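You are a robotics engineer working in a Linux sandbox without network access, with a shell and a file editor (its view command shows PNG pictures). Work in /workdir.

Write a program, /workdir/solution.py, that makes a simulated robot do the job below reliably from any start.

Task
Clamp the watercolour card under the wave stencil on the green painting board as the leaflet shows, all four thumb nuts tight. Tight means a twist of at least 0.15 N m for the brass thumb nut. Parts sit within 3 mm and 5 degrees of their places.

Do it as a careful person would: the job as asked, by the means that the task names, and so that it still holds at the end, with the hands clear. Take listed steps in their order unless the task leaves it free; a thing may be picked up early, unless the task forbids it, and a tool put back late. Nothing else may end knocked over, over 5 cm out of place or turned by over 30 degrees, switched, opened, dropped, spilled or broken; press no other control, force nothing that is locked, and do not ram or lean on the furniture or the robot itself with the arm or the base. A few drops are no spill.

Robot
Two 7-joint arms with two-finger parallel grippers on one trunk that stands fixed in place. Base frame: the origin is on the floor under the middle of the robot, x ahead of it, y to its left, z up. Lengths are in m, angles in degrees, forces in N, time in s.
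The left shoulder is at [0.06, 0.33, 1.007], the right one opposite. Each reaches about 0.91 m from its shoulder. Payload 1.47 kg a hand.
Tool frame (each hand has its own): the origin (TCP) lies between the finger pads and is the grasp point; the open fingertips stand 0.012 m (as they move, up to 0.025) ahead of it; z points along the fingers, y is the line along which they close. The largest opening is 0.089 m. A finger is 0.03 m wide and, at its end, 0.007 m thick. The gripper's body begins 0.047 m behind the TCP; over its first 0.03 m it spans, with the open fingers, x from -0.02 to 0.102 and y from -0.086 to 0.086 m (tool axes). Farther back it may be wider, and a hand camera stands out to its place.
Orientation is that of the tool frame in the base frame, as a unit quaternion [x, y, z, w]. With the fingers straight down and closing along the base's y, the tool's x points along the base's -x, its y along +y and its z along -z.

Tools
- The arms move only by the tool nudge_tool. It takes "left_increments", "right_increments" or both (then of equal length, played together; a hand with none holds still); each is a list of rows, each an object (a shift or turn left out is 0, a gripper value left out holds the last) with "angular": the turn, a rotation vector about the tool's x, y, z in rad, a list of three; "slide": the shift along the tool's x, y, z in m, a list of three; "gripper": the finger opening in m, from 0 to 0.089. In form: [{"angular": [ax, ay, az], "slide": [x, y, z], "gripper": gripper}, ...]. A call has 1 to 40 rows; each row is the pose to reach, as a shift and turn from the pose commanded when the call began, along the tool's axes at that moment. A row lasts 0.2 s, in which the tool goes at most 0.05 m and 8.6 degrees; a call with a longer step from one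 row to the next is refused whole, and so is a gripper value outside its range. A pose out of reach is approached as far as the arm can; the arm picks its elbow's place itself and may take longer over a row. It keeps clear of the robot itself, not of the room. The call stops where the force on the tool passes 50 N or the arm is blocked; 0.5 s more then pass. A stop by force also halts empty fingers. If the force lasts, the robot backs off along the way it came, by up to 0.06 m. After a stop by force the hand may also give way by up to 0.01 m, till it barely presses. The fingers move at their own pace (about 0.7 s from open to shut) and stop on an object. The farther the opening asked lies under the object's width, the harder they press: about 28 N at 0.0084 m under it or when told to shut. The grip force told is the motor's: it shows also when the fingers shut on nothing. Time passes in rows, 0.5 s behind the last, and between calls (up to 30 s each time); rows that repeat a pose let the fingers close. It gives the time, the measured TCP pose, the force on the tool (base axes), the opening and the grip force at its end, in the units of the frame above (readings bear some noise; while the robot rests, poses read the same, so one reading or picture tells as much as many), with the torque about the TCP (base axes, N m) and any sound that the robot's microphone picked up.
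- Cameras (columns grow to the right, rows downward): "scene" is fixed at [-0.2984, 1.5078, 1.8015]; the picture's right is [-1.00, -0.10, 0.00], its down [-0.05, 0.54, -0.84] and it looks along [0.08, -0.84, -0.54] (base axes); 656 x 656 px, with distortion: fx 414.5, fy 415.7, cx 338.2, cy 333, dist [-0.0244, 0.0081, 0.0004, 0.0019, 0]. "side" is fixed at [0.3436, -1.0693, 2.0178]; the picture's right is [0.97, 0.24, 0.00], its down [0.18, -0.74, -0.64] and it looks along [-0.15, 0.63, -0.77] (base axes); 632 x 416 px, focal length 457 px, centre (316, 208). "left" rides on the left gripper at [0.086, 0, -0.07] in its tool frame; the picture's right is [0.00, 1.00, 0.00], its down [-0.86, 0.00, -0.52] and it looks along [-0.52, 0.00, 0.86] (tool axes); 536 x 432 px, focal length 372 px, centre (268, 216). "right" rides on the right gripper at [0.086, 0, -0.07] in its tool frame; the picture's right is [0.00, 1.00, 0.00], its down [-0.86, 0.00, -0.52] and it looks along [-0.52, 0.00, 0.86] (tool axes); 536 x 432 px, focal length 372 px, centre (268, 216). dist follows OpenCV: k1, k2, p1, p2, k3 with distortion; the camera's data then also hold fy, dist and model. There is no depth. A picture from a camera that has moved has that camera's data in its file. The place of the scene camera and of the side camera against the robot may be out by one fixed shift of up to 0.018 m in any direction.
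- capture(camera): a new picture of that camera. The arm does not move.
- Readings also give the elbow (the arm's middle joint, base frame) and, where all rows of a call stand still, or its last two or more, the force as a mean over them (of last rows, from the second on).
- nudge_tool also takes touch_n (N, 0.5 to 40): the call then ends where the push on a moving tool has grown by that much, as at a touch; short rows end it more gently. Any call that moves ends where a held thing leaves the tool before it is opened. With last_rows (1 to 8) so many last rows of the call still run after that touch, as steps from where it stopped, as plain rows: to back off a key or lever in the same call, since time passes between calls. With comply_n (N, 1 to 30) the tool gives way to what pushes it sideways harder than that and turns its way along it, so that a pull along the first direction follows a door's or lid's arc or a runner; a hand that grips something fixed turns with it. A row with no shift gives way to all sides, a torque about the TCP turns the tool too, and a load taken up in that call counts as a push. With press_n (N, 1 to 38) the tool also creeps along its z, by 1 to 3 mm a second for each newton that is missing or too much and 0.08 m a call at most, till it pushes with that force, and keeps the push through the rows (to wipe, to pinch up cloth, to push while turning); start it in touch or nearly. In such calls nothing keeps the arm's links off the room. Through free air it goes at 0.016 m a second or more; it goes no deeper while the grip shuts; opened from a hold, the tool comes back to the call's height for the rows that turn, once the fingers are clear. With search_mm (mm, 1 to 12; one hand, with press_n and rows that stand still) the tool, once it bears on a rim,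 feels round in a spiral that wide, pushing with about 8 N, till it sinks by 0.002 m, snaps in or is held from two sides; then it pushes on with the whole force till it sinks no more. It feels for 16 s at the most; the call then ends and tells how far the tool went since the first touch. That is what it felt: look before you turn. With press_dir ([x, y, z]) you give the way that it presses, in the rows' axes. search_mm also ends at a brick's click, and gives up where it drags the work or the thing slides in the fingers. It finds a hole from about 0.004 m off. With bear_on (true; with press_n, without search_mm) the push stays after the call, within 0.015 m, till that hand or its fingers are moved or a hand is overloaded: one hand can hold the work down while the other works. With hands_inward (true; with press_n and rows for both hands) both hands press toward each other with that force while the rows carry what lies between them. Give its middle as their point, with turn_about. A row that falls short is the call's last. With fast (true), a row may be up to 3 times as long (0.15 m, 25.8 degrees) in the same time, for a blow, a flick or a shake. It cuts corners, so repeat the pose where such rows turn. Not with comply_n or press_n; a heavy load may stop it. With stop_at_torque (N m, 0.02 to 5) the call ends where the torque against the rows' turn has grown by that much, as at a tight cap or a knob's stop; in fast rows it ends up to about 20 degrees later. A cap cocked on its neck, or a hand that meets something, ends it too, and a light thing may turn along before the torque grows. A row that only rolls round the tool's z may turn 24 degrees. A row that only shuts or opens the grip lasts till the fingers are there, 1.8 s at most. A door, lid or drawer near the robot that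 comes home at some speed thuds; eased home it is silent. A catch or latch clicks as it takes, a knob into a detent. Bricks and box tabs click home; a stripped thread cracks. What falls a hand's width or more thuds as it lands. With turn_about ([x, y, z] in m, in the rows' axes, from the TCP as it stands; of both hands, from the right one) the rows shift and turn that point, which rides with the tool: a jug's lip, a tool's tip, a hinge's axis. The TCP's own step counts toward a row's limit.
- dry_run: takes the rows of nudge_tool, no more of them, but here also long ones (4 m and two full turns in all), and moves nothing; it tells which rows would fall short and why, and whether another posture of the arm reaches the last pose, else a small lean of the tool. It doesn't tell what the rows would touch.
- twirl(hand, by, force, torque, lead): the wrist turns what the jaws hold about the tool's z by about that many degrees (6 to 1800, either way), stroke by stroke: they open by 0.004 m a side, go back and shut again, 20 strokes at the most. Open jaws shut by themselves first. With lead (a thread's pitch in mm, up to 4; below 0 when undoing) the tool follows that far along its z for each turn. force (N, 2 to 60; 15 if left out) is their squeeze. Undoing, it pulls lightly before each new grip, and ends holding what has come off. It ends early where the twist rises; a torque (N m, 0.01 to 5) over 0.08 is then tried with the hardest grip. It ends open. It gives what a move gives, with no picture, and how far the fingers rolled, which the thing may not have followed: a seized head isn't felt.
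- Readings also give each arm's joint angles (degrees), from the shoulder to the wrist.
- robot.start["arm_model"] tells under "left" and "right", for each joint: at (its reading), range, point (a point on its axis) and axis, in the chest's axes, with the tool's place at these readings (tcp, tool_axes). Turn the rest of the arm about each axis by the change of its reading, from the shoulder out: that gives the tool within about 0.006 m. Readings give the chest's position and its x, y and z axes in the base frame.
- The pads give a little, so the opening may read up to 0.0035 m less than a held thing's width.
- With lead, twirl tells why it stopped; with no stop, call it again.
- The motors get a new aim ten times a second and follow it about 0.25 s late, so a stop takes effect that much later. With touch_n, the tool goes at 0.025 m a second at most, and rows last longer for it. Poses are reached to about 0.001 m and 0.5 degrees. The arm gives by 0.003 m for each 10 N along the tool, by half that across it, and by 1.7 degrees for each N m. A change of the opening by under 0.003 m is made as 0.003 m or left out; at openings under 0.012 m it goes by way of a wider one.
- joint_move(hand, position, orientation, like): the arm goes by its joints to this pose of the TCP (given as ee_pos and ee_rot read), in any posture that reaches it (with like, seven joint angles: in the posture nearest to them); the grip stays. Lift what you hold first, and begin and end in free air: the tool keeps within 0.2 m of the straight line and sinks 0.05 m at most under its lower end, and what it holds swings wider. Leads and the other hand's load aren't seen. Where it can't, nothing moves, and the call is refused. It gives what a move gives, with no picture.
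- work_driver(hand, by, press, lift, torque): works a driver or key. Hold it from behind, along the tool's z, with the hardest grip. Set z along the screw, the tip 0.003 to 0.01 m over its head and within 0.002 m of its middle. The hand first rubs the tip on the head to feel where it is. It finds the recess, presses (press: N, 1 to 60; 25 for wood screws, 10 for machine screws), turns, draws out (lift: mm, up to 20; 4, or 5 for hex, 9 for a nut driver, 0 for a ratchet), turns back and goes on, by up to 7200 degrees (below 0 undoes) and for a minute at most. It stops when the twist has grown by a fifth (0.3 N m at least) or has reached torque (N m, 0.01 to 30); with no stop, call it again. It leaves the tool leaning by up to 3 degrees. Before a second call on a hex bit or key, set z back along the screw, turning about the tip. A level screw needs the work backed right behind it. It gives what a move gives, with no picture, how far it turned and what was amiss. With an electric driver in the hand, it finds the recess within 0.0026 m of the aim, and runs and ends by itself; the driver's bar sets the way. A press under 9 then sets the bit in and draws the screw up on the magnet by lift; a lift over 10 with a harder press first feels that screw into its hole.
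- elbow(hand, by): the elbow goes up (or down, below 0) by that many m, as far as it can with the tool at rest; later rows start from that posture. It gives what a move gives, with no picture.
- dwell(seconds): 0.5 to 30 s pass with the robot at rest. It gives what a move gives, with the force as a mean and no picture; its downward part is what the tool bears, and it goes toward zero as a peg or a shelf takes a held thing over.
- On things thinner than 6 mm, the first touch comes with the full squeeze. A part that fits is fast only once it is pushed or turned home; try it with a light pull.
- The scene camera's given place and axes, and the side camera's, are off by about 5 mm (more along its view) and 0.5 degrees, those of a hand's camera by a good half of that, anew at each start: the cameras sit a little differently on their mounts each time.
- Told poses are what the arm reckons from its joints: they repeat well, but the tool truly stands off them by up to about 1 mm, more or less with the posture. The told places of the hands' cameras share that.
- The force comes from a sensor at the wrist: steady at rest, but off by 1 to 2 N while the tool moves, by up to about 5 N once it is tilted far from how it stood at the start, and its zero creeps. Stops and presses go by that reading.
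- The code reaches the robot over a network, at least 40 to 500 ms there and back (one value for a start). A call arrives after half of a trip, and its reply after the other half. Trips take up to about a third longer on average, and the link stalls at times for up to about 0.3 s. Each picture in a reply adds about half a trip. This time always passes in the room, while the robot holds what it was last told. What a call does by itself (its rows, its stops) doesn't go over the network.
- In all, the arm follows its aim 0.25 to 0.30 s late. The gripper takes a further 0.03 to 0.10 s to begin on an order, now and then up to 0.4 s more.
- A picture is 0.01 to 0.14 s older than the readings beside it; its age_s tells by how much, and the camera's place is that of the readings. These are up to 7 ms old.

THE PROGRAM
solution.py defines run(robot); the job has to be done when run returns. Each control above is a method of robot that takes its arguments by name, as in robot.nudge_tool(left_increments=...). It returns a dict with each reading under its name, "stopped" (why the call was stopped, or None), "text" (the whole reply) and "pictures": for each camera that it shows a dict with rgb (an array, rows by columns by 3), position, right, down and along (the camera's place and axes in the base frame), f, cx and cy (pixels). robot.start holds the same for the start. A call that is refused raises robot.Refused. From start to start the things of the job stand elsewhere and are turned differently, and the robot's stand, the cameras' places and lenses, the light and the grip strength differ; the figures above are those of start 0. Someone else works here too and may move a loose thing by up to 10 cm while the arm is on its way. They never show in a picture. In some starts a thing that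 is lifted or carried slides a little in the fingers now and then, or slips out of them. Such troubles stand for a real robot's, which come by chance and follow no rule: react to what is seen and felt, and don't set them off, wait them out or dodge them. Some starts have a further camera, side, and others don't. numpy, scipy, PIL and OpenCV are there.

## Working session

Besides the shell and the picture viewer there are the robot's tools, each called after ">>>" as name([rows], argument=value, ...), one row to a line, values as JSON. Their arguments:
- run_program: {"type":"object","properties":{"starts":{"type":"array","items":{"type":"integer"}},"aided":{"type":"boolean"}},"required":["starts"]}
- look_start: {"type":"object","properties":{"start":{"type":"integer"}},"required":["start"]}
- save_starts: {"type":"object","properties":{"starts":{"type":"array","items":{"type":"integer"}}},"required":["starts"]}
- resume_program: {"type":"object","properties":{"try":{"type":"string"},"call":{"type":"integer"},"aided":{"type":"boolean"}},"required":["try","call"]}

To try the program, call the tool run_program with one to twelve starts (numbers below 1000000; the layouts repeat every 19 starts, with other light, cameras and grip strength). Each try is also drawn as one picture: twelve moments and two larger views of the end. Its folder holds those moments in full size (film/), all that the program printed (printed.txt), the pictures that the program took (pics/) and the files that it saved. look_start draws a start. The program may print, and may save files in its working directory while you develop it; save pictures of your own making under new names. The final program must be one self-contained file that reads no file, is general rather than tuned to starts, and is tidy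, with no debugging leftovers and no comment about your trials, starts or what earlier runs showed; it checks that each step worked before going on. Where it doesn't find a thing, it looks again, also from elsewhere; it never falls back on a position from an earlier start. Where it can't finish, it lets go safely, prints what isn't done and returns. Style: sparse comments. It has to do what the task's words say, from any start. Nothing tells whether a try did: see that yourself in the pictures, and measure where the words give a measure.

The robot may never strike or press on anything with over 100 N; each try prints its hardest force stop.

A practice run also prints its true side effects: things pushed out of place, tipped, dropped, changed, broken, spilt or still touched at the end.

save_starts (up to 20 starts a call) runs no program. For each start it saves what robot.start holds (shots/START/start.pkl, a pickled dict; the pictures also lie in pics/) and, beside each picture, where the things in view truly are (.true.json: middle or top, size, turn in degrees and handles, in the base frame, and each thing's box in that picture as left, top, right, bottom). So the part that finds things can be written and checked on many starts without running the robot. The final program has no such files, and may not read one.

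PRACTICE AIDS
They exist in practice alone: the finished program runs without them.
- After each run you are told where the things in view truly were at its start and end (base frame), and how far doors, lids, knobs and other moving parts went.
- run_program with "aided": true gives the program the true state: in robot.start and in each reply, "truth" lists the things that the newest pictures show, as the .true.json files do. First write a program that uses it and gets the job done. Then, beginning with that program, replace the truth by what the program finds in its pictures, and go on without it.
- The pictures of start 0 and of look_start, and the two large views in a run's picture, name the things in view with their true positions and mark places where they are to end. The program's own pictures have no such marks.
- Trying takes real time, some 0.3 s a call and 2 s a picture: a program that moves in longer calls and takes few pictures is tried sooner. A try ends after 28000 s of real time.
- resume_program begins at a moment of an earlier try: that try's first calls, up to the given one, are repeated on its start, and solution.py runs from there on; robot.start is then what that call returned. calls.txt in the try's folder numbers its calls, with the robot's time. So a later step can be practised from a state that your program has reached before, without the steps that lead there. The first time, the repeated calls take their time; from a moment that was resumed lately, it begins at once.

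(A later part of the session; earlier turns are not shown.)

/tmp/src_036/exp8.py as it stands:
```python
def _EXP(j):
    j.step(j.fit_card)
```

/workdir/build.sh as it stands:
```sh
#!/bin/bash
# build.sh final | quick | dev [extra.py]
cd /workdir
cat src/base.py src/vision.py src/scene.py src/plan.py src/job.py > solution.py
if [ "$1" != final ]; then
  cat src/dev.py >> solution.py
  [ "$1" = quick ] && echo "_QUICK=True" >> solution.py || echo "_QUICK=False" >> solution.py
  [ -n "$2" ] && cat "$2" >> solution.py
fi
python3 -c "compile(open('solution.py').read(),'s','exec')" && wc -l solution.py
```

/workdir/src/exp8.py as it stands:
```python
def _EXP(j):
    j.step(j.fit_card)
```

```bash
cd /workdir/runs && for d in 020_start58 020_start62 022_start72 024_start76; do echo == $d; grep -m1 -A60 "left the tool" $d/log.txt | grep -i "left the tool\|card" | sed 's/  */ /g' | cut -c1-130 | head -5; done; cd ..; ./build.sh dev src/exp8.py; tools/resume 038_start122
```

```text
== 020_start58
139#49 = swing left [591.7 -55. 966.1] R(y149 t0) F[-0.4 -0.3 0.1] w0.0 J3 35 J7 16 stopped (left hand): the held thing left the t
139#49 ! lay_card Lost line 964
218#76 = see_card <CARD [-33.9 -34.2 18. ] y60.5 t1.1 s0.51>
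218#76 > centre_card (right <CARD [-33.9 -34.2 18. ] y60.5 t1.1 s0.51>)
248#88 = see_card <CARD [-33.7 -30.7 17.2] y58.1 t0.7 s0.51>
== 020_start62
109#43 = rows [] left [743.6 171. 938.6] R(y87 t3) F[-0.1 0.6 0. ] w0.0 J3 1 J7 -79 stopped in row 4 (left hand): the held thing l
109#43 ! take_card Lost line 964
175#70 = see_card None
240#96 = see_card None
308#122 = see_card None
== 022_start72
181#83 = rows [] left [698. 251. 909.7] R(y83 t0) F[-0.4 -0.5 -0.3] w0.0 J3 11 J7 -86 stopped in row 4 (left hand): the held thing
181#83 ! take_card Lost line 1007
 <STANDING_CARD [697.2 250.6 752. ] y-96.9 t1.7 s0.43>
232#118 > take_card ()
281#127 > lay_card (left)
== 024_start76
164#84 = rows [] left [687.4 256.6 911. ] R(y83 t1) F[ 0. 0.1 -0.1] w0.0 J3 10 J7 -87 stopped in row 4 (left hand): the held thing
164#84 ! take_card Lost line 1087
 card 85 167.8 [0.686, 0.255, 0.806] 173.0 90 tcp [0.3998, 0.4995, 1.0788] 0.0 22.5 dist 464.9
 card 86 168.8 [0.686, 0.255, 0.806] 173.0 90 tcp [0.4001, 0.5004, 1.0809] 0.0 22.8 dist 466.4
1912 solution.py
[]
```

```bash
cd /workdir && ls && wc -l src/*.py && cat build.sh
```

```text
build.sh
pics
runs
shots
solution.py
src
start0
tools
view
  186 src/base.py
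  104 src/dev.py
   13 src/exp1.py
    5 src/exp10.py
   43 src/exp2.py
   10 src/exp3.py
    2 src/exp4.py
   26 src/exp5.py
   28 src/exp6.py
   36 src/exp7.py
    2 src/exp8.py
    2 src/exp9.py
  695 src/job.py
  282 src/plan.py
  163 src/scene.py
  479 src/vision.py
 2076 total
#!/bin/bash
# build.sh final | quick | dev [extra.py]
cd /workdir
cat src/base.py src/vision.py src/scene.py src/plan.py src/job.py > solution.py
if [ "$1" != final ]; then
  cat src/dev.py >> solution.py
  [ "$1" = quick ] && echo "_QUICK=True" >> solution.py || echo "_QUICK=False" >> solution.py
  [ -n "$2" ] && cat "$2" >> solution.py
fi
python3 -c "compile(open('solution.py').read(),'s','exec')" && wc -l solution.py
```

```bash
cd /workdir && cat src/base.py src/vision.py
```

```text
from collections import namedtuple
from contextlib import suppress
from itertools import product

import cv2
import numpy as np
from scipy import fft
from scipy.ndimage import gaussian_filter1d
from scipy.optimize import least_squares
from scipy.spatial.transform import Rotation

UP = np.array([0.0, 0.0, 1.0])


def unit(v):
    v = np.asarray(v, float)
    return v / np.linalg.norm(v, axis=-1, keepdims=True)


def heading(deg):
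    return np.array([np.cos(np.radians(deg)), np.sin(np.radians(deg)), 0.0])


def circle(radius, count):
    return radius * np.array([heading(a) for a in np.arange(count) * 360 / count])


def bearing(v):
    return np.degrees(np.arctan2(v[1], v[0]))


def wrap(deg, period=360):
    return (deg + period / 2) % period - period / 2


def turn(axis, deg):
    return Rotation.from_rotvec(unit(axis) * np.radians(deg)).as_matrix()


def at_height(p, z):
    return np.array([p[0], p[1], z])


def angle(R):
    return np.degrees(np.arccos(np.clip((np.trace(R, axis1=-2, axis2=-1) - 1) / 2, -1, 1)))


def swivel(a, b, share=1.0):
    """The shortest turn from direction a to direction b, or a share of it."""
    axis = np.cross(a, b) + [1e-9, 0, 0]
    return turn(axis, share * np.degrees(np.arctan2(np.linalg.norm(axis), a @ b)))


def tool_down(yaw, lean=0.0):
    """Fingers down, the camera looking toward yaw; lean swings the fingers that way."""
    return turn(UP, yaw) @ turn([0, -1, 0], lean) @ np.diag([-1.0, 1.0, -1.0])


def fingertip(width):
    """How far the fingertips stand ahead of the TCP at this opening."""
    return np.interp(width, (0, 0.018, 0.026, 0.04, 0.06, 0.089), (0.0246, 0.0256, 0.0252, 0.0244, 0.0214, 0.0125))


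def hand_points(closed, opened, pad=0.0):
    """Points on the hand, in the tool frame; the fingers sweep between two openings."""
    points = []
    for back, thick in ((0, 0.007), (0.006, 0.008), (0.014, 0.011), (0.025, 0.015), (0.045, 0.025)):
        points += [(x * (0.015 + pad), side * y, fingertip(closed) - back) for x in np.linspace(-1, 1, 7)
                   for y in (closed / 2, opened / 2, opened / 2 + thick + pad) for side in (-1, 1)]
    span = 0.064 + 0.27 * opened
    points += [(x, y * span, z) for x, z in ((-0.022, -0.045), (0.022, -0.045), (-0.04, -0.08), (0.04, -0.08))
               for y in np.linspace(-1, 1, 7)]
    points += [(x, y, z) for x, z in ((0.07, -0.042), (0.108, -0.042), (0.12, -0.08)) for y in (-0.05, 0, 0.05)]
    points += [point - back * UP for point in circle(0.055, 8) for back in (0.12, 0.18, 0.25)]
    return np.array(points)


class Arm:
    def __init__(self, robot, hand):
        self.robot, self.hand = robot, hand
        model = robot.start["arm_model"][hand]
        chest = np.array(robot.start["chest position"])
        self.at, self.range = np.array(model["at"]), np.array(model["range"])
        self.points, self.axes = chest + model["point"], unit(model["axis"])
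        self.tcp, self.tcp_axes = chest + model["tcp"], np.array(model["tool_axes"]).T
        self.shoulder = self.points[0]
        self.side = np.sign(self.shoulder[1])
        self.mount, self.grey, self.held = np.zeros(6), None, None
        self.read(robot.start)

    def read(self, reply):
        self.reply = reply
        self.p = np.array(reply[self.hand + "_ee_pos"])
        self.R = Rotation.from_quat(reply[self.hand + "_ee_rot"]).as_matrix()
        self.q = np.array(reply[self.hand + "_joint angles"])
        self.width = reply[self.hand + "_gripper_width"]
        return reply["stopped"]

    def forward(self, q):
        R, t, axes, points = np.eye(3), np.zeros(3), [], []
        turns = Rotation.from_rotvec(self.axes * np.radians(q - self.at)[:, None]).as_matrix()
        for axis, point, T in zip(self.axes, self.points, turns):
            axes.append(R @ axis)
            points.append(R @ point + t)
            R, t = R @ T, t + R @ (point - T @ point)
        p = R @ self.tcp + t
        return p, R @ self.tcp_axes, np.vstack([np.cross(axes, p - points).T, np.transpose(axes)])

    def slack(self, p, R):
        """How much farther the arm could stretch at these poses."""
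        v = self.shoulder - (p - 0.247 * R[..., 2])
        along = (v * R[..., 2]).sum(-1)
        return 0.649 - np.hypot(along, np.sqrt(((v * v).sum(-1) - along**2).clip(0)) - 0.076)

    def drawn_in(self, p, R):
        """The point, moved toward the shoulder as far as the reach requires."""
        for _ in range(60):
            if self.slack(p, R) < 0.008:
                p = p + 0.005 * unit(at_height(self.shoulder - p, 0))
        return p

    def posture(self, p, R):
        """Joint angles with the elbow up, or None."""
        if self.slack(p, R) < 0.004:
            return None
        azimuth = bearing(p - 0.247 * R[:, 2] - self.shoulder)
        q = np.array([azimuth * self.axes[0, 2], 20, 0, 100, 0, 60, 0.0])
        free = [0, 1, 3, 4, 5, 6]
        for _ in range(40):
            p1, R1, J = self.forward(q)
            error = np.r_[p - p1, Rotation.from_matrix(R @ R1.T).as_rotvec()]
            if np.abs(error).max() < 1e-4:
                q = wrap(q)
                inside = (q > self.range[:, 0] + 5) & (q < self.range[:, 1] - 5)
                return q if inside.all() else None
            J = J[:, free]
            step = np.degrees(np.linalg.solve(J.T @ J + 1e-4 * np.eye(6), J.T @ error))
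            q[free] += step / max(1, np.abs(step).max() / 30)
        return None

    def rows(self, rows, **options):
        return self.read(self.robot.nudge_tool(**{self.hand + "_increments": rows}, **options))

    def slide(self, p, R=None, grip=None, step=0.04, hold=1, **options):
        """Go straight to a pose."""
        shift = self.R.T @ (p - self.p)
        spin = np.zeros(3) if R is None else Rotation.from_matrix(self.R.T @ R).as_rotvec()
        n = int(np.ceil(max(np.linalg.norm(shift) / step, np.linalg.norm(spin) / 0.13, 1)))
        n = min(n, 40 - hold)
        rows = [{"slide": (shift * k / n).tolist(), "angular": (spin * k / n).tolist()}
                for k in [*range(1, n + 1)] + [n] * hold]
        if grip is not None:
            rows[0]["gripper"] = float(grip)
        return self.rows(rows, **options)

    def grip(self, width):
        return self.rows([{"gripper": float(width)}] * 2)

    def path(self, start, q, count=25):
        """Tool poses on the way from above the present pose to a posture, the joints turning evenly."""
        shares = np.linspace(0, 1, count)
        places, turns, _ = map(np.array, zip(*(self.forward(self.q + t * (q - self.q)) for t in shares)))
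        return places + np.outer(1 - shares, start - places[0]), turns

    def follow(self, q):
        places, turns = self.path(self.p, q)
        pace = max(np.linalg.norm(np.diff(places, axis=0), axis=1).max() / 0.04,
                   angle(turns[:-1] @ turns[1:].transpose(0, 2, 1)).max() / 7)
        places, turns = (poses[1:] for poses in self.path(self.p, q, int(24 * pace) + 3))
        for first in range(0, len(places), 22):
            rows = [{"slide": (self.R.T @ (p - self.p)).tolist(),
                     "angular": Rotation.from_matrix(self.R.T @ R).as_rotvec().tolist()}
                    for p, R in zip(places[first:first + 22], turns[first:first + 22])]
            stopped = self.rows(rows)
            if stopped:
                return stopped
        return None

    def raise_elbow(self):
        if abs(self.q[2]) > 12:
            self.read(self.robot.elbow(hand=self.hand, by=0.2))

    def swing(self, p, R, q):
        orientation = Rotation.from_matrix(R).as_quat().tolist()
        return self.read(self.robot.joint_move(hand=self.hand, position=p.tolist(), orientation=orientation,
                                               like=q.tolist()))


class View:
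    """One picture of a hand camera, with the fingers masked out."""

    def __init__(self, arm, picture, p, R, width):
        self.arm, self.p, self.R, self.width = arm, p, R, width
        self.rgb = picture["rgb"].astype(np.float32)
        self.f, self.centre = picture["f"], np.array([picture["cx"], picture["cy"]]) - 0.5
        self.told_place = np.array(picture["position"])
        told = np.column_stack([picture["right"], picture["down"], picture["along"]])
        self.told_axes = Rotation.from_matrix(told).as_matrix()
        self.cache = {}
        self.free = np.ones(self.rgb.shape[:2], np.float32)
        sections = ((0.014, 0.009, fingertip(width) + 0.003), (0.018, 0.022, -0.015), (0.022, 0.05, -0.045))
        for side in (-1, 1):
            corners = [(sx * x, side * (width / 2 + y), z)
                       for x, thick, z in sections for sx in (-1, 1) for y in (-0.001, thick)]
            self.hide(p + corners @ R.T)

    def hide(self, corners):
        hull = cv2.convexHull(self.project(corners).astype(np.int32))
        cv2.fillConvexPoly(self.free, hull, 0)

    def pose(self, mount=None):
        mount = self.arm.mount if mount is None else mount
        return (self.told_place + self.told_axes @ mount[3:],
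                self.told_axes @ Rotation.from_rotvec(mount[:3]).as_matrix())

    def project(self, points, mount=None):
        place, axes = self.pose(mount)
        d = (points - place) @ axes
        return d[..., :2] / np.maximum(d[..., 2:], 0.01) * self.f + self.centre

    @staticmethod
    def pick(image, uv):
        uv = np.atleast_3d(uv).astype(np.float32) if uv.ndim == 3 else uv[None].astype(np.float32)
        return cv2.remap(image, uv, None, cv2.INTER_LINEAR)

    def colours(self, points, blur=1.0):
        """Colours at a grid of points, the table's grey being 1, and which of them are in view."""
        uv = self.project(points)
        image = cv2.GaussianBlur(self.rgb, (0, 0), blur) / self.arm.grey
        return self.pick(image, uv), self.pick(self.free, uv) > 0.99

    def edges(self, blur, distance):
        blur *= 2 if distance < 0.19 else 1.5 if distance < 0.26 else 1
        if blur not in self.cache:
            self.cache[blur] = edge_tensor(self.rgb / self.arm.grey, blur)
        return self.cache[blur]

    def mask(self, colour):
        """Where the picture has this colour, glints filled in."""
        if colour not in self.cache:
            hits = colour(cv2.GaussianBlur(self.rgb, (0, 0), 0.7) / self.arm.grey).astype(np.float32)
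            kernel = cv2.getStructuringElement(cv2.MORPH_ELLIPSE, (9, 9))
            self.cache[colour] = cv2.GaussianBlur(cv2.morphologyEx(hits, cv2.MORPH_CLOSE, kernel), (0, 0), 1)
        return self.cache[colour]


def edge_tensor(image, blur):
    """Colour gradient tensor (xx, xy, yy), scaled to about 1 on the crest of any clear edge."""
    smooth = cv2.GaussianBlur(np.sqrt(image + 0.05), (0, 0), blur)
    gx, gy = (cv2.Scharr(smooth, -1, *order) / 32 for order in ((1, 0), (0, 1)))
    tensor = np.dstack([(gx * gx).sum(2), (gx * gy).sum(2), (gy * gy).sum(2)])
    size = 2 * int(1.5 * blur + 0.5) + 1
    crest = cv2.dilate(tensor[..., 0] + tensor[..., 2], np.ones((size, size), np.uint8))
    crest = cv2.GaussianBlur(crest, (0, 0), blur)
    return tensor / (crest + (0.025 / blur) ** 2)[..., None]


def table_grey(views):
    pixels = np.concatenate([view.rgb[::4, ::4][view.free[::4, ::4] > 0] for view in views]) + 1
    grey = np.median(pixels, 0)
    for _ in range(3):
        c = pixels / grey
        grey = np.median(pixels[(c.max(1) < 1.15 * c.min(1)) & (np.abs(np.log(c.mean(1))) < 0.35)], 0)
    return grey


def green(c):
    return (c[..., 1] > 1.25 * c[..., 0]) & (c[..., 1] > c[..., 2])


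def blue(c):
    return (c[..., 2] > 1.25 * c[..., 0]) & (c[..., 2] > 1.1 * c[..., 1])


def wood(c):
    return (c[..., 0] > 1.3 * c[..., 2]) & (c[..., 0] > 1.08 * c[..., 1])


def brass(c):
    return (c[..., 1] > 1.8 * c[..., 2]) & (c[..., 0] > c[..., 1])


def gleaming(c):
    return brass(c) | (c[..., 1] > 1.4)


def neutral(c):
    return c.max(-1) < 1.3 * c.min(-1)


def pale(c):
    return neutral(c) & (c.mean(-1) > 1.1)


class Shape:
    """A thing's edges and solid parts, measured from the middle of its underside."""

    def __init__(self, size, colour, patch, yaws=(0, 180)):
        self.size, self.colour, self.yaws = np.array(size), colour, yaws
        self.patch = np.array(patch, float)
        self.edge = np.zeros((0, 4, 3))
        self.solids = []

    def line(self, a, b, faces, count):
        """An edge shows where one of its two faces does."""
        a, b = np.array(a, float), np.array(b, float)
        rows = [(a + (b - a) * t, unit(b - a), *faces) for t in (np.arange(count) + 0.5) / count]
        self.edge = np.concatenate([self.edge, rows])
        return self

    def ring(self, centre, radius, face, count, wall=True):
        for out in circle(1, count):
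            row = (centre + radius * out, np.cross(UP, out), face * UP, out if wall else face * UP)
            self.edge = np.concatenate([self.edge, [row]])
        return self

    def rim(self, z, face, counts):
        for axis, count in enumerate(counts):
            along, out = np.eye(3)[axis], np.eye(3)[1 - axis]
            for side in (-1, 1):
                middle = side * out * self.size / 2 + z * UP
                half = along * self.size / 2
                self.line(middle - half, middle + half, (face * UP, side * out), count)
        return self

    def holes(self, centres, radius, z, face, count):
        for centre in centres:
            self.ring(at_height(centre, z), radius, face, count, wall=False)
        return self

    def solid(self, size=None, foot=(0, 0, 0), rounded=False):
        half = np.array(self.size if size is None else size) / 2
        self.solids.append((foot + half * UP, half, rounded))
        return self


def patch(xs, ys, z):
    return [(x, y, z) for x in xs for y in ys]


X, Y = np.eye(3)[:2]
STUDS = np.array(patch((-0.068, 0.068), (-0.052, 0.052), 0))
BAR_HOLES = np.array(patch([0], (-0.052, 0.052), 0))
STUD_TOP = 0.038

BOARD = Shape((0.19, 0.2, 0.018), green, patch((-0.082, 0.082), (-0.07, 0, 0.07), 0.018), (0, 90))
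BOARD.rim(0.018, 1, (16, 16)).solid()
for stud in STUDS:
    BOARD.solid((0.006, 0.006, STUD_TOP), stud, True)

PLATE = Shape((0.18, 0.19, 0.008), wood, patch((-0.08, 0, 0.08), (-0.085, 0, 0.085), 0.008))
PLATE.rim(0.008, 1, (16, 16)).rim(0, -1, (4, 4)).solid()

REST = Shape((0.19, 0.22, 0.008), wood, patch((-0.089, 0.089), (-0.09, -0.03, 0.03, 0.09), 0.008))
REST.rim(0.008, 1, (16, 16)).rim(0, -1, (4, 4)).solid()
REST.solid((0.17, 0.032, 0.028), (0, 0.092, 0)).solid((0.105, 0.15, 0.016), (0, -0.028, 0))
SLOT = np.array([0, 0.092, 0.012])

CARD = Shape((0.108, 0.14, 0.002), neutral, patch((-0.04, 0, 0.04), (-0.05, 0, 0.05), 0.002))
CARD.rim(0.002, 1, (16, 16)).solid()

STANDING_CARD = Shape((0.14, 0.002, 0.108), pale, patch((-0.05, 0, 0.05), [0], 0.108)).solid()
for side in (-1, 1):
    STANDING_CARD.line((-0.07, side * 0.0012, 0.108), (0.07, side * 0.0012, 0.108), (UP, side * Y), 20)
    STANDING_CARD.line((side * 0.07, 0, 0.02), (side * 0.07, 0, 0.108), (Y, -Y), 14)

STENCIL = Shape((0.158, 0.152, 0.002), blue, patch((-0.055, 0.055), (-0.068, -0.03, 0.03, 0.068), 0.002))
STENCIL.rim(0.002, 1, (14, 14)).holes(STUDS, 0.00365, 0.002, 1, 12)
STENCIL.solid().solid((0.016, 0.016, 0.022), rounded=True)

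BAR = Shape((0.0178, 0.143, 0.01), neutral, patch([0], np.linspace(-0.04, 0.04, 5), 0.01))
BAR.rim(0.01, 1, (5, 14)).rim(0, -1, (3, 8)).solid()
BAR.holes(BAR_HOLES, 0.0038, 0.01, 1, 12).holes(BAR_HOLES, 0.0038, 0, -1, 12)

NUT = Shape((0.025, 0.025, 0.014), gleaming, circle(0.008, 6) + 0.012 * UP, (0, 1))
NUT.ring(0.014 * UP, 0.0124, 1, 32).ring(0.0053 * UP, 0.0124, -1, 24).holes([UP], 0.0037, 0.014, 1, 16)
NUT.ring(0 * UP, 0.0075, -1, 16, wall=False).holes([UP], 0.0037, 0, -1, 16).solid(rounded=True)
NUT_FACE = Shape(NUT.size, gleaming, []).holes([UP], 0.0068, 0.014, 1, 16).holes([UP], 0.0088, 0.014, 1, 16)
NUT_BODY = np.vstack([circle(0.0118, 12) + 0.0057 * UP, circle(0.0118, 12) + 0.0136 * UP, circle(0.007, 8)])
NUT_TURNS = np.array([turn(heading(137.5 * i), np.degrees(np.arccos(1 - (i + 0.5) / 60))) for i in range(120)])

LEAFLET_FOOT = Shape((0.42, 0.02, 0), pale, patch(np.linspace(-0.2, 0.2, 15), [0.006], 0), (-135, -45))
LEAFLET_FOOT.line(-0.21 * X, 0.21 * X, (UP, UP), 60)
LEAFLET = Shape((0.42, 0.3, 0), pale, []).solid((0.46, 0.6, 0.15), (0, 0, -0.15))
LEAFLET_SLOPE = 63


class Thing:
    def __init__(self, shape, p, R, score=0.0):
        self.shape, self.p, self.R, self.score = shape, np.array(p, float), R, score
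        self.views = []

    @property
    def yaw(self):
        return bearing(self.R[:, 0])

    @property
    def tilt(self):
        return np.degrees(np.arccos(np.clip(self.R[2, 2], -1, 1)))

    @property
    def middle(self):
        return self.world(self.shape.size * UP / 2)

    def world(self, points):
        return self.p + np.asarray(points) @ self.R.T

    @property
    def outline(self):
        return self.world(self.shape.edge[:, 0])

    def local(self, points):
        return (points - self.p) @ self.R

    def moved(self, p, R):
        """This thing, taken as given in a frame that stands at p, R."""
        return Thing(self.shape, p + R @ self.p, R @ self.R, self.score)

    def seen_from(self, p, R):
        return Thing(self.shape, (self.p - p) @ R, R.T @ self.R, self.score)

    def turned(self, R):
        """This thing, turned about its middle."""
        return Thing(self.shape, self.middle + R @ (self.p - self.middle), R @ self.R, self.score)

    def distance(self, points):
        local, nearest = self.local(points), np.inf
        for centre, half, rounded in self.shape.solids:
            d = np.abs(local - centre)
            if rounded:
                d[..., 0], d[..., 1] = np.hypot(d[..., 0], d[..., 1]), 0
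            d -= half
            nearest = np.minimum(nearest, np.linalg.norm(d.clip(0), axis=-1) + d.max(-1).clip(None, 0))
        return nearest


def match(shape, places, turns, views, blur):
    """For many poses at once: the edge support of the visible model points, and their number."""
    points, tangents, face_a, face_b = (shape.edge[:, i] @ turns.transpose(0, 2, 1) for i in range(4))
    points = points + places[:, None]
    support, count = np.zeros(len(places)), np.zeros(len(places))
    for view in views:
        place, axes = view.pose()
        ray = place - points
        facing = np.maximum((face_a * ray).sum(-1), (face_b * ray).sum(-1)) / np.linalg.norm(ray[0, 0])
        d, t = -ray @ axes, tangents @ axes
        xy = d[..., :2] / np.maximum(d[..., 2:], 0.01)
        tx, ty = np.moveaxis(t[..., :2] - xy * t[..., 2:], -1, 0)
        uv = xy * view.f + view.centre
        xx, xy, yy = np.moveaxis(view.pick(view.edges(blur, d[0, :, 2].mean()), uv), -1, 0)
        across = (xx * ty * ty - 2 * xy * tx * ty + yy * tx * tx) / (tx * tx + ty * ty + 1e-9)
        weight = np.clip(facing / 0.2, 0, 1) * view.pick(view.free, uv)
        support += (weight * across).sum(1)
        count += weight.sum(1)
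    return support, count


def seen_in(thing, views):
    uv = [view.project(thing.outline) for view in views]
    return [view for view, at in zip(views, uv) if view.pick(view.free, at).mean() > 0.3]


def rating(thing, views):
    support, count = match(thing.shape, thing.p[None], thing.R[None], views, 1.0)
    return support[0] / (count[0] + 5)


def refine(thing, views, spread, blurs=(2.5, 1.0), prior=0.0):
    """The best pose near a guess; spread holds the doubt in x, y, z (m) and about them (degrees)."""
    views = seen_in(thing, views)
    if not views:
        return Thing(thing.shape, thing.p, thing.R)
    rng = np.random.default_rng(0)
    scale = np.r_[spread[:3], np.radians(spread[3:])]
    mean, cov = np.zeros(6), np.eye(6)

    def poses(draws):
        turns = thing.R @ Rotation.from_rotvec(draws[:, 3:] * scale[3:]).as_matrix()
        pivot = thing.shape.size * UP / 2
        return thing.middle + draws[:, :3] * scale[:3] @ thing.R.T - turns @ pivot, turns

    for blur in blurs:
        for _ in range(7):
            draws = rng.multivariate_normal(mean, cov, 160)
            draws[0] = mean
            support, count = match(thing.shape, *poses(draws), views, blur)
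            merit = (support - 0.35 * count) / len(thing.shape.edge) - prior * (draws**2).sum(1)
            best = draws[np.argsort(-merit)[:20]]
            cov = 0.2 * cov + 0.8 * (best - mean).T @ (best - mean) / len(best) + 1e-6 * np.eye(6)
            mean = best.mean(0)
    places, turns = poses(mean[None])
    fitted = Thing(thing.shape, places[0], turns[0])
    fitted.score = rating(fitted, views)
    return fitted


def brass_cover(points, views):
    """The share of each set of points that is seen on brass."""
    hits, seen = 0, 1e-9
    for view in views:
        uv = view.project(points)
        free = view.pick(view.free, uv)
        hits, seen = hits + (free * view.pick(view.mask(brass), uv)).sum(1), seen + free.sum(1)
    return hits / seen


def likelihood(nut, views):
    """How well a nut fits the pictures; edges on its blank face would be those of its collar."""
    rays = [view.pose()[0] - nut.middle for view in views]
    close = [view for view, ray in zip(views, rays) if np.linalg.norm(ray) < 0.23 and unit(ray) @ nut.R[:, 2] > 0.55]
    collar = rating(Thing(NUT_FACE, nut.p, nut.R), close)
    return nut.score + brass_cover(nut.world(NUT_BODY)[None], views)[0] - 1 - 1.2 * collar


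def tumbled_nuts(middle, floors, views):
    """The best few fits of a nut near a point, with its axis any way and its lowest point on a floor."""
    spots, ways = middle + plan_grid((-0.01, -0.01), (0.011, 0.011), -middle[2], 0.002).reshape(-1, 3), []
    for R, floor in product(NUT_TURNS, floors):
        nut = Thing(NUT, -0.007 * R[:, 2], R)
        places = spots + nut.p + (floor - nut.outline[:, 2].min()) * UP
        cover = brass_cover(places[:, None] + NUT_BODY @ R.T, views)
        places, cover = (values[np.argsort(-cover)[:8]] for values in (places, cover))
        support, count = match(NUT, places, np.tile(R, (len(places), 1, 1)), views, 1.5)
        merit = cover + support / (count + 5)
        ways.append(Thing(NUT, places[merit.argmax()], R, merit.max()))
    ways.sort(key=lambda way: -way.score)
    for low, high in ((0, 62), (62, 118), (118, 180)):
        for way in [way for way in ways if low <= way.tilt < high][:3]:
            yield refine(way, views, (0.001, 0.001, 0.001, 6, 6, 0), (1.5, 1.0), 0.003)


def samples(points, views):
    return [colours[seen] for colours, seen in (view.colours(points[None]) for view in views)]


def fraction(colour, points, views):
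    hits = colour(np.concatenate(samples(points, views)))
    return hits.mean() if len(hits) else 0.0


def colour_share(thing, views):
    return fraction(thing.shape.colour, thing.world(thing.shape.patch), views)


def passes_for_nut(nut, views):
    """Brass is mottled, unlike paint; a faint outline must also hold the only brass about."""
    core = nut.middle + np.vstack([circle(0.002, 8), circle(0.005, 8)])
    shades = [c[brass(c)].sum(1) for c in samples(core, views)]
    mottled = any(len(shade) and shade.max() > 1.35 * shade.min() for shade in shades)
    alone = fraction(brass, core, views) > 0.5 and fraction(brass, nut.middle + circle(0.02, 12), views) < 0.3
    return mottled and (nut.score > 0.5 or alone)


def plan_grid(low, high, z, cell):
    xs, ys = np.arange(low[0], high[0], cell), np.arange(low[1], high[1], cell)
    return np.dstack([*np.meshgrid(xs, ys), np.full((len(ys), len(xs)), z)])


def proposals(shape, views, z, area, count):
    """Level poses at which the shape's top outline fits the pictures best, laid flat at height z."""
    cell = 0.002
    grid = plan_grid(*area, z + shape.size[2], cell)
    field, tint, cover = np.zeros(grid.shape[:2], complex), np.zeros(grid.shape[:2]), 0.3
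    for view in views:
        pixel = np.linalg.norm(view.pose()[0][2] - z) / view.f
        colours, seen = view.colours(grid, max(0.6, 0.4 * cell / pixel))
        seen = cv2.erode(seen.astype(np.uint8), np.ones((5, 5), np.uint8))
        xx, xy, yy = np.moveaxis(edge_tensor(colours, 0.9), -1, 0)
        field += seen * (xx - yy + 2j * xy)
        tint += seen * shape.colour(colours)
        cover = cover + seen
    size = [cv2.getOptimalDFTSize(n + 120) for n in field.shape]
    field, tint = fft.fft2((field / cover).astype(np.complex64), size), fft.rfft2(tint / cover, size)
    top = shape.edge[shape.edge[:, 2, 2] > 0.9]
    yaws = np.arange(*shape.yaws, 2.5)
    fits = []
    for yaw in yaws:
        edge = top @ turn(UP, yaw).T
        outline, inside = np.zeros(size, np.complex64), np.zeros(size, np.float32)
        spots = tuple(np.round(-edge[:, 0, 1::-1] / cell).astype(int).T)
        np.add.at(outline, spots, -(edge[:, 1, 0] - 1j * edge[:, 1, 1]) ** 2 / len(edge))
        spots = tuple(np.round(-(shape.patch @ turn(UP, yaw).T)[:, 1::-1] / cell).astype(int).T)
        np.add.at(inside, spots, 1 / len(shape.patch))
        fit = fft.ifft2(field * fft.fft2(outline)).real * fft.irfft2(tint * fft.rfft2(inside), size)
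        fits.append(fit[:grid.shape[0], :grid.shape[1]].astype(np.float32))
    best, which = np.max(fits, 0), np.argmax(fits, 0)
    return [Thing(shape, at_height(grid[i, j], z), turn(UP, yaws[which[i, j]]), best[i, j])
            for i, j in peaks(best, count, 0.04, 8)]


def brass_spots(views, z, area, count):
    """Places at which all the pictures show brass, however a nut may lie there."""
    grid = plan_grid(*area, z + 0.007, 0.003)
    hits, seen = 0, 0.3
    for view in views:
        uv = view.project(grid)
        free = view.pick(view.free, uv)
        hits, seen = hits + free * view.pick(view.mask(brass), uv), seen + free
    cover = cv2.GaussianBlur(hits / seen, (0, 0), 2)
    return [Thing(NUT, at_height(grid[i, j], z), np.eye(3)) for i, j in peaks(cover, count, 0.35, 7)]


def peaks(image, count, least, radius):
    for _ in range(count):
        i, j = np.unravel_index(image.argmax(), image.shape)
        if image[i, j] < least:
            break
        yield i, j
        cv2.circle(image, (j, i), radius, 0, -1)


def ruler_points():
    side = [(s * 0.0888, t, 0, 0, 1, 0) for s in (-1, 1) for t in np.arange(-0.092, 0.0921, 0.0015)]
    ends = [(t, s * 0.094, 0, 1, 0, 0) for s in (-1, 1) for t in np.arange(-0.087, 0.0871, 0.0015)]
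    return np.array(side + ends).reshape(-1, 2, 3) + [[0, 0, BOARD.size[2]], [0, 0, 0]]


RULER = ruler_points()


def ruler_marks(view, board, mount, reach):
    """Where the board's yellow frame line crosses the normals of its expected image."""
    uv = view.project(board.world(RULER[:, 0]), mount)
    along = unit(view.project(board.world(RULER[:, 0] + 0.001 * RULER[:, 1]), mount) - uv)
    normal = along[:, ::-1] * [-1, 1]
    steps = np.arange(-reach - 4, reach + 4.01, 0.5)
    probes = uv[:, None] + steps[:, None] * normal[:, None]
    red, grn, blu = np.moveaxis(view.pick(view.rgb / view.arm.grey, probes), -1, 0)
    ridge = -gaussian_filter1d(red - 0.5 * blu, 2.4, axis=1, order=2)
    ridge[(grn < 1.12 * blu) | (grn < 0.9 * red) | (view.pick(view.free, probes) < 0.99)] = -1
    ridge[:, :8] = ridge[:, -8:] = -1
    i, k = np.arange(len(uv)), np.clip(ridge.argmax(1), 1, len(steps) - 2)
    before, peak, after = ridge[i, k - 1], ridge[i, k], ridge[i, k + 1]
    good = (peak > 0.003) & (before > 0) & (after > 0)
    offset = steps[k] + 0.25 * (before - after) / np.where(good, before - 2 * peak + after - 1e-9, -1)
    return i[good], (uv + normal * offset[:, None])[good], normal[good]


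def fit_board(board, views, reaches=(8, 4, 2), calibrate=False):
    """The board's place from its frame line; to calibrate, the camera's mount is fitted too."""
    scale = np.array([0.01, 0.01, 3.0, 0.005, 0.005, 0.005, 0.003, 0.003, 0.005])

    def unpack(x):
        placed = Thing(BOARD, board.p + [x[0], x[1], 0], turn(UP, board.yaw + x[2]))
        return placed, x[3:] if calibrate else None

    def misfit(x):
        placed, mount = unpack(x)
        points = placed.world(RULER[:, 0])
        return np.concatenate([((view.project(points[i], mount) - at) * normal).sum(1)
                               for view, (i, at, normal) in zip(views, marks)])

    def cost(x, soft):
        errors = misfit(x)
        return np.r_[np.sign(errors) * soft * np.sqrt(np.log1p((errors / soft) ** 2)), x / scale[:len(x)]]

    x = np.r_[0, 0, 0, views[0].arm.mount] if calibrate else np.zeros(3)
    for reach in reaches:
        marks = [ruler_marks(view, *unpack(x), reach) for view in views]
        x = least_squares(cost, x, x_scale=scale[:len(x)], args=(max(0.3, reach / 6),), max_nfev=30).x
    placed, mount = unpack(x)
    expected = sum(view.pick(view.free, view.project(placed.world(RULER[:, 0]), mount)).sum() for view in views)
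    placed.score = (np.abs(misfit(x)) < 0.8).sum() / (expected + 60)
    placed.mount = mount
    return placed
```

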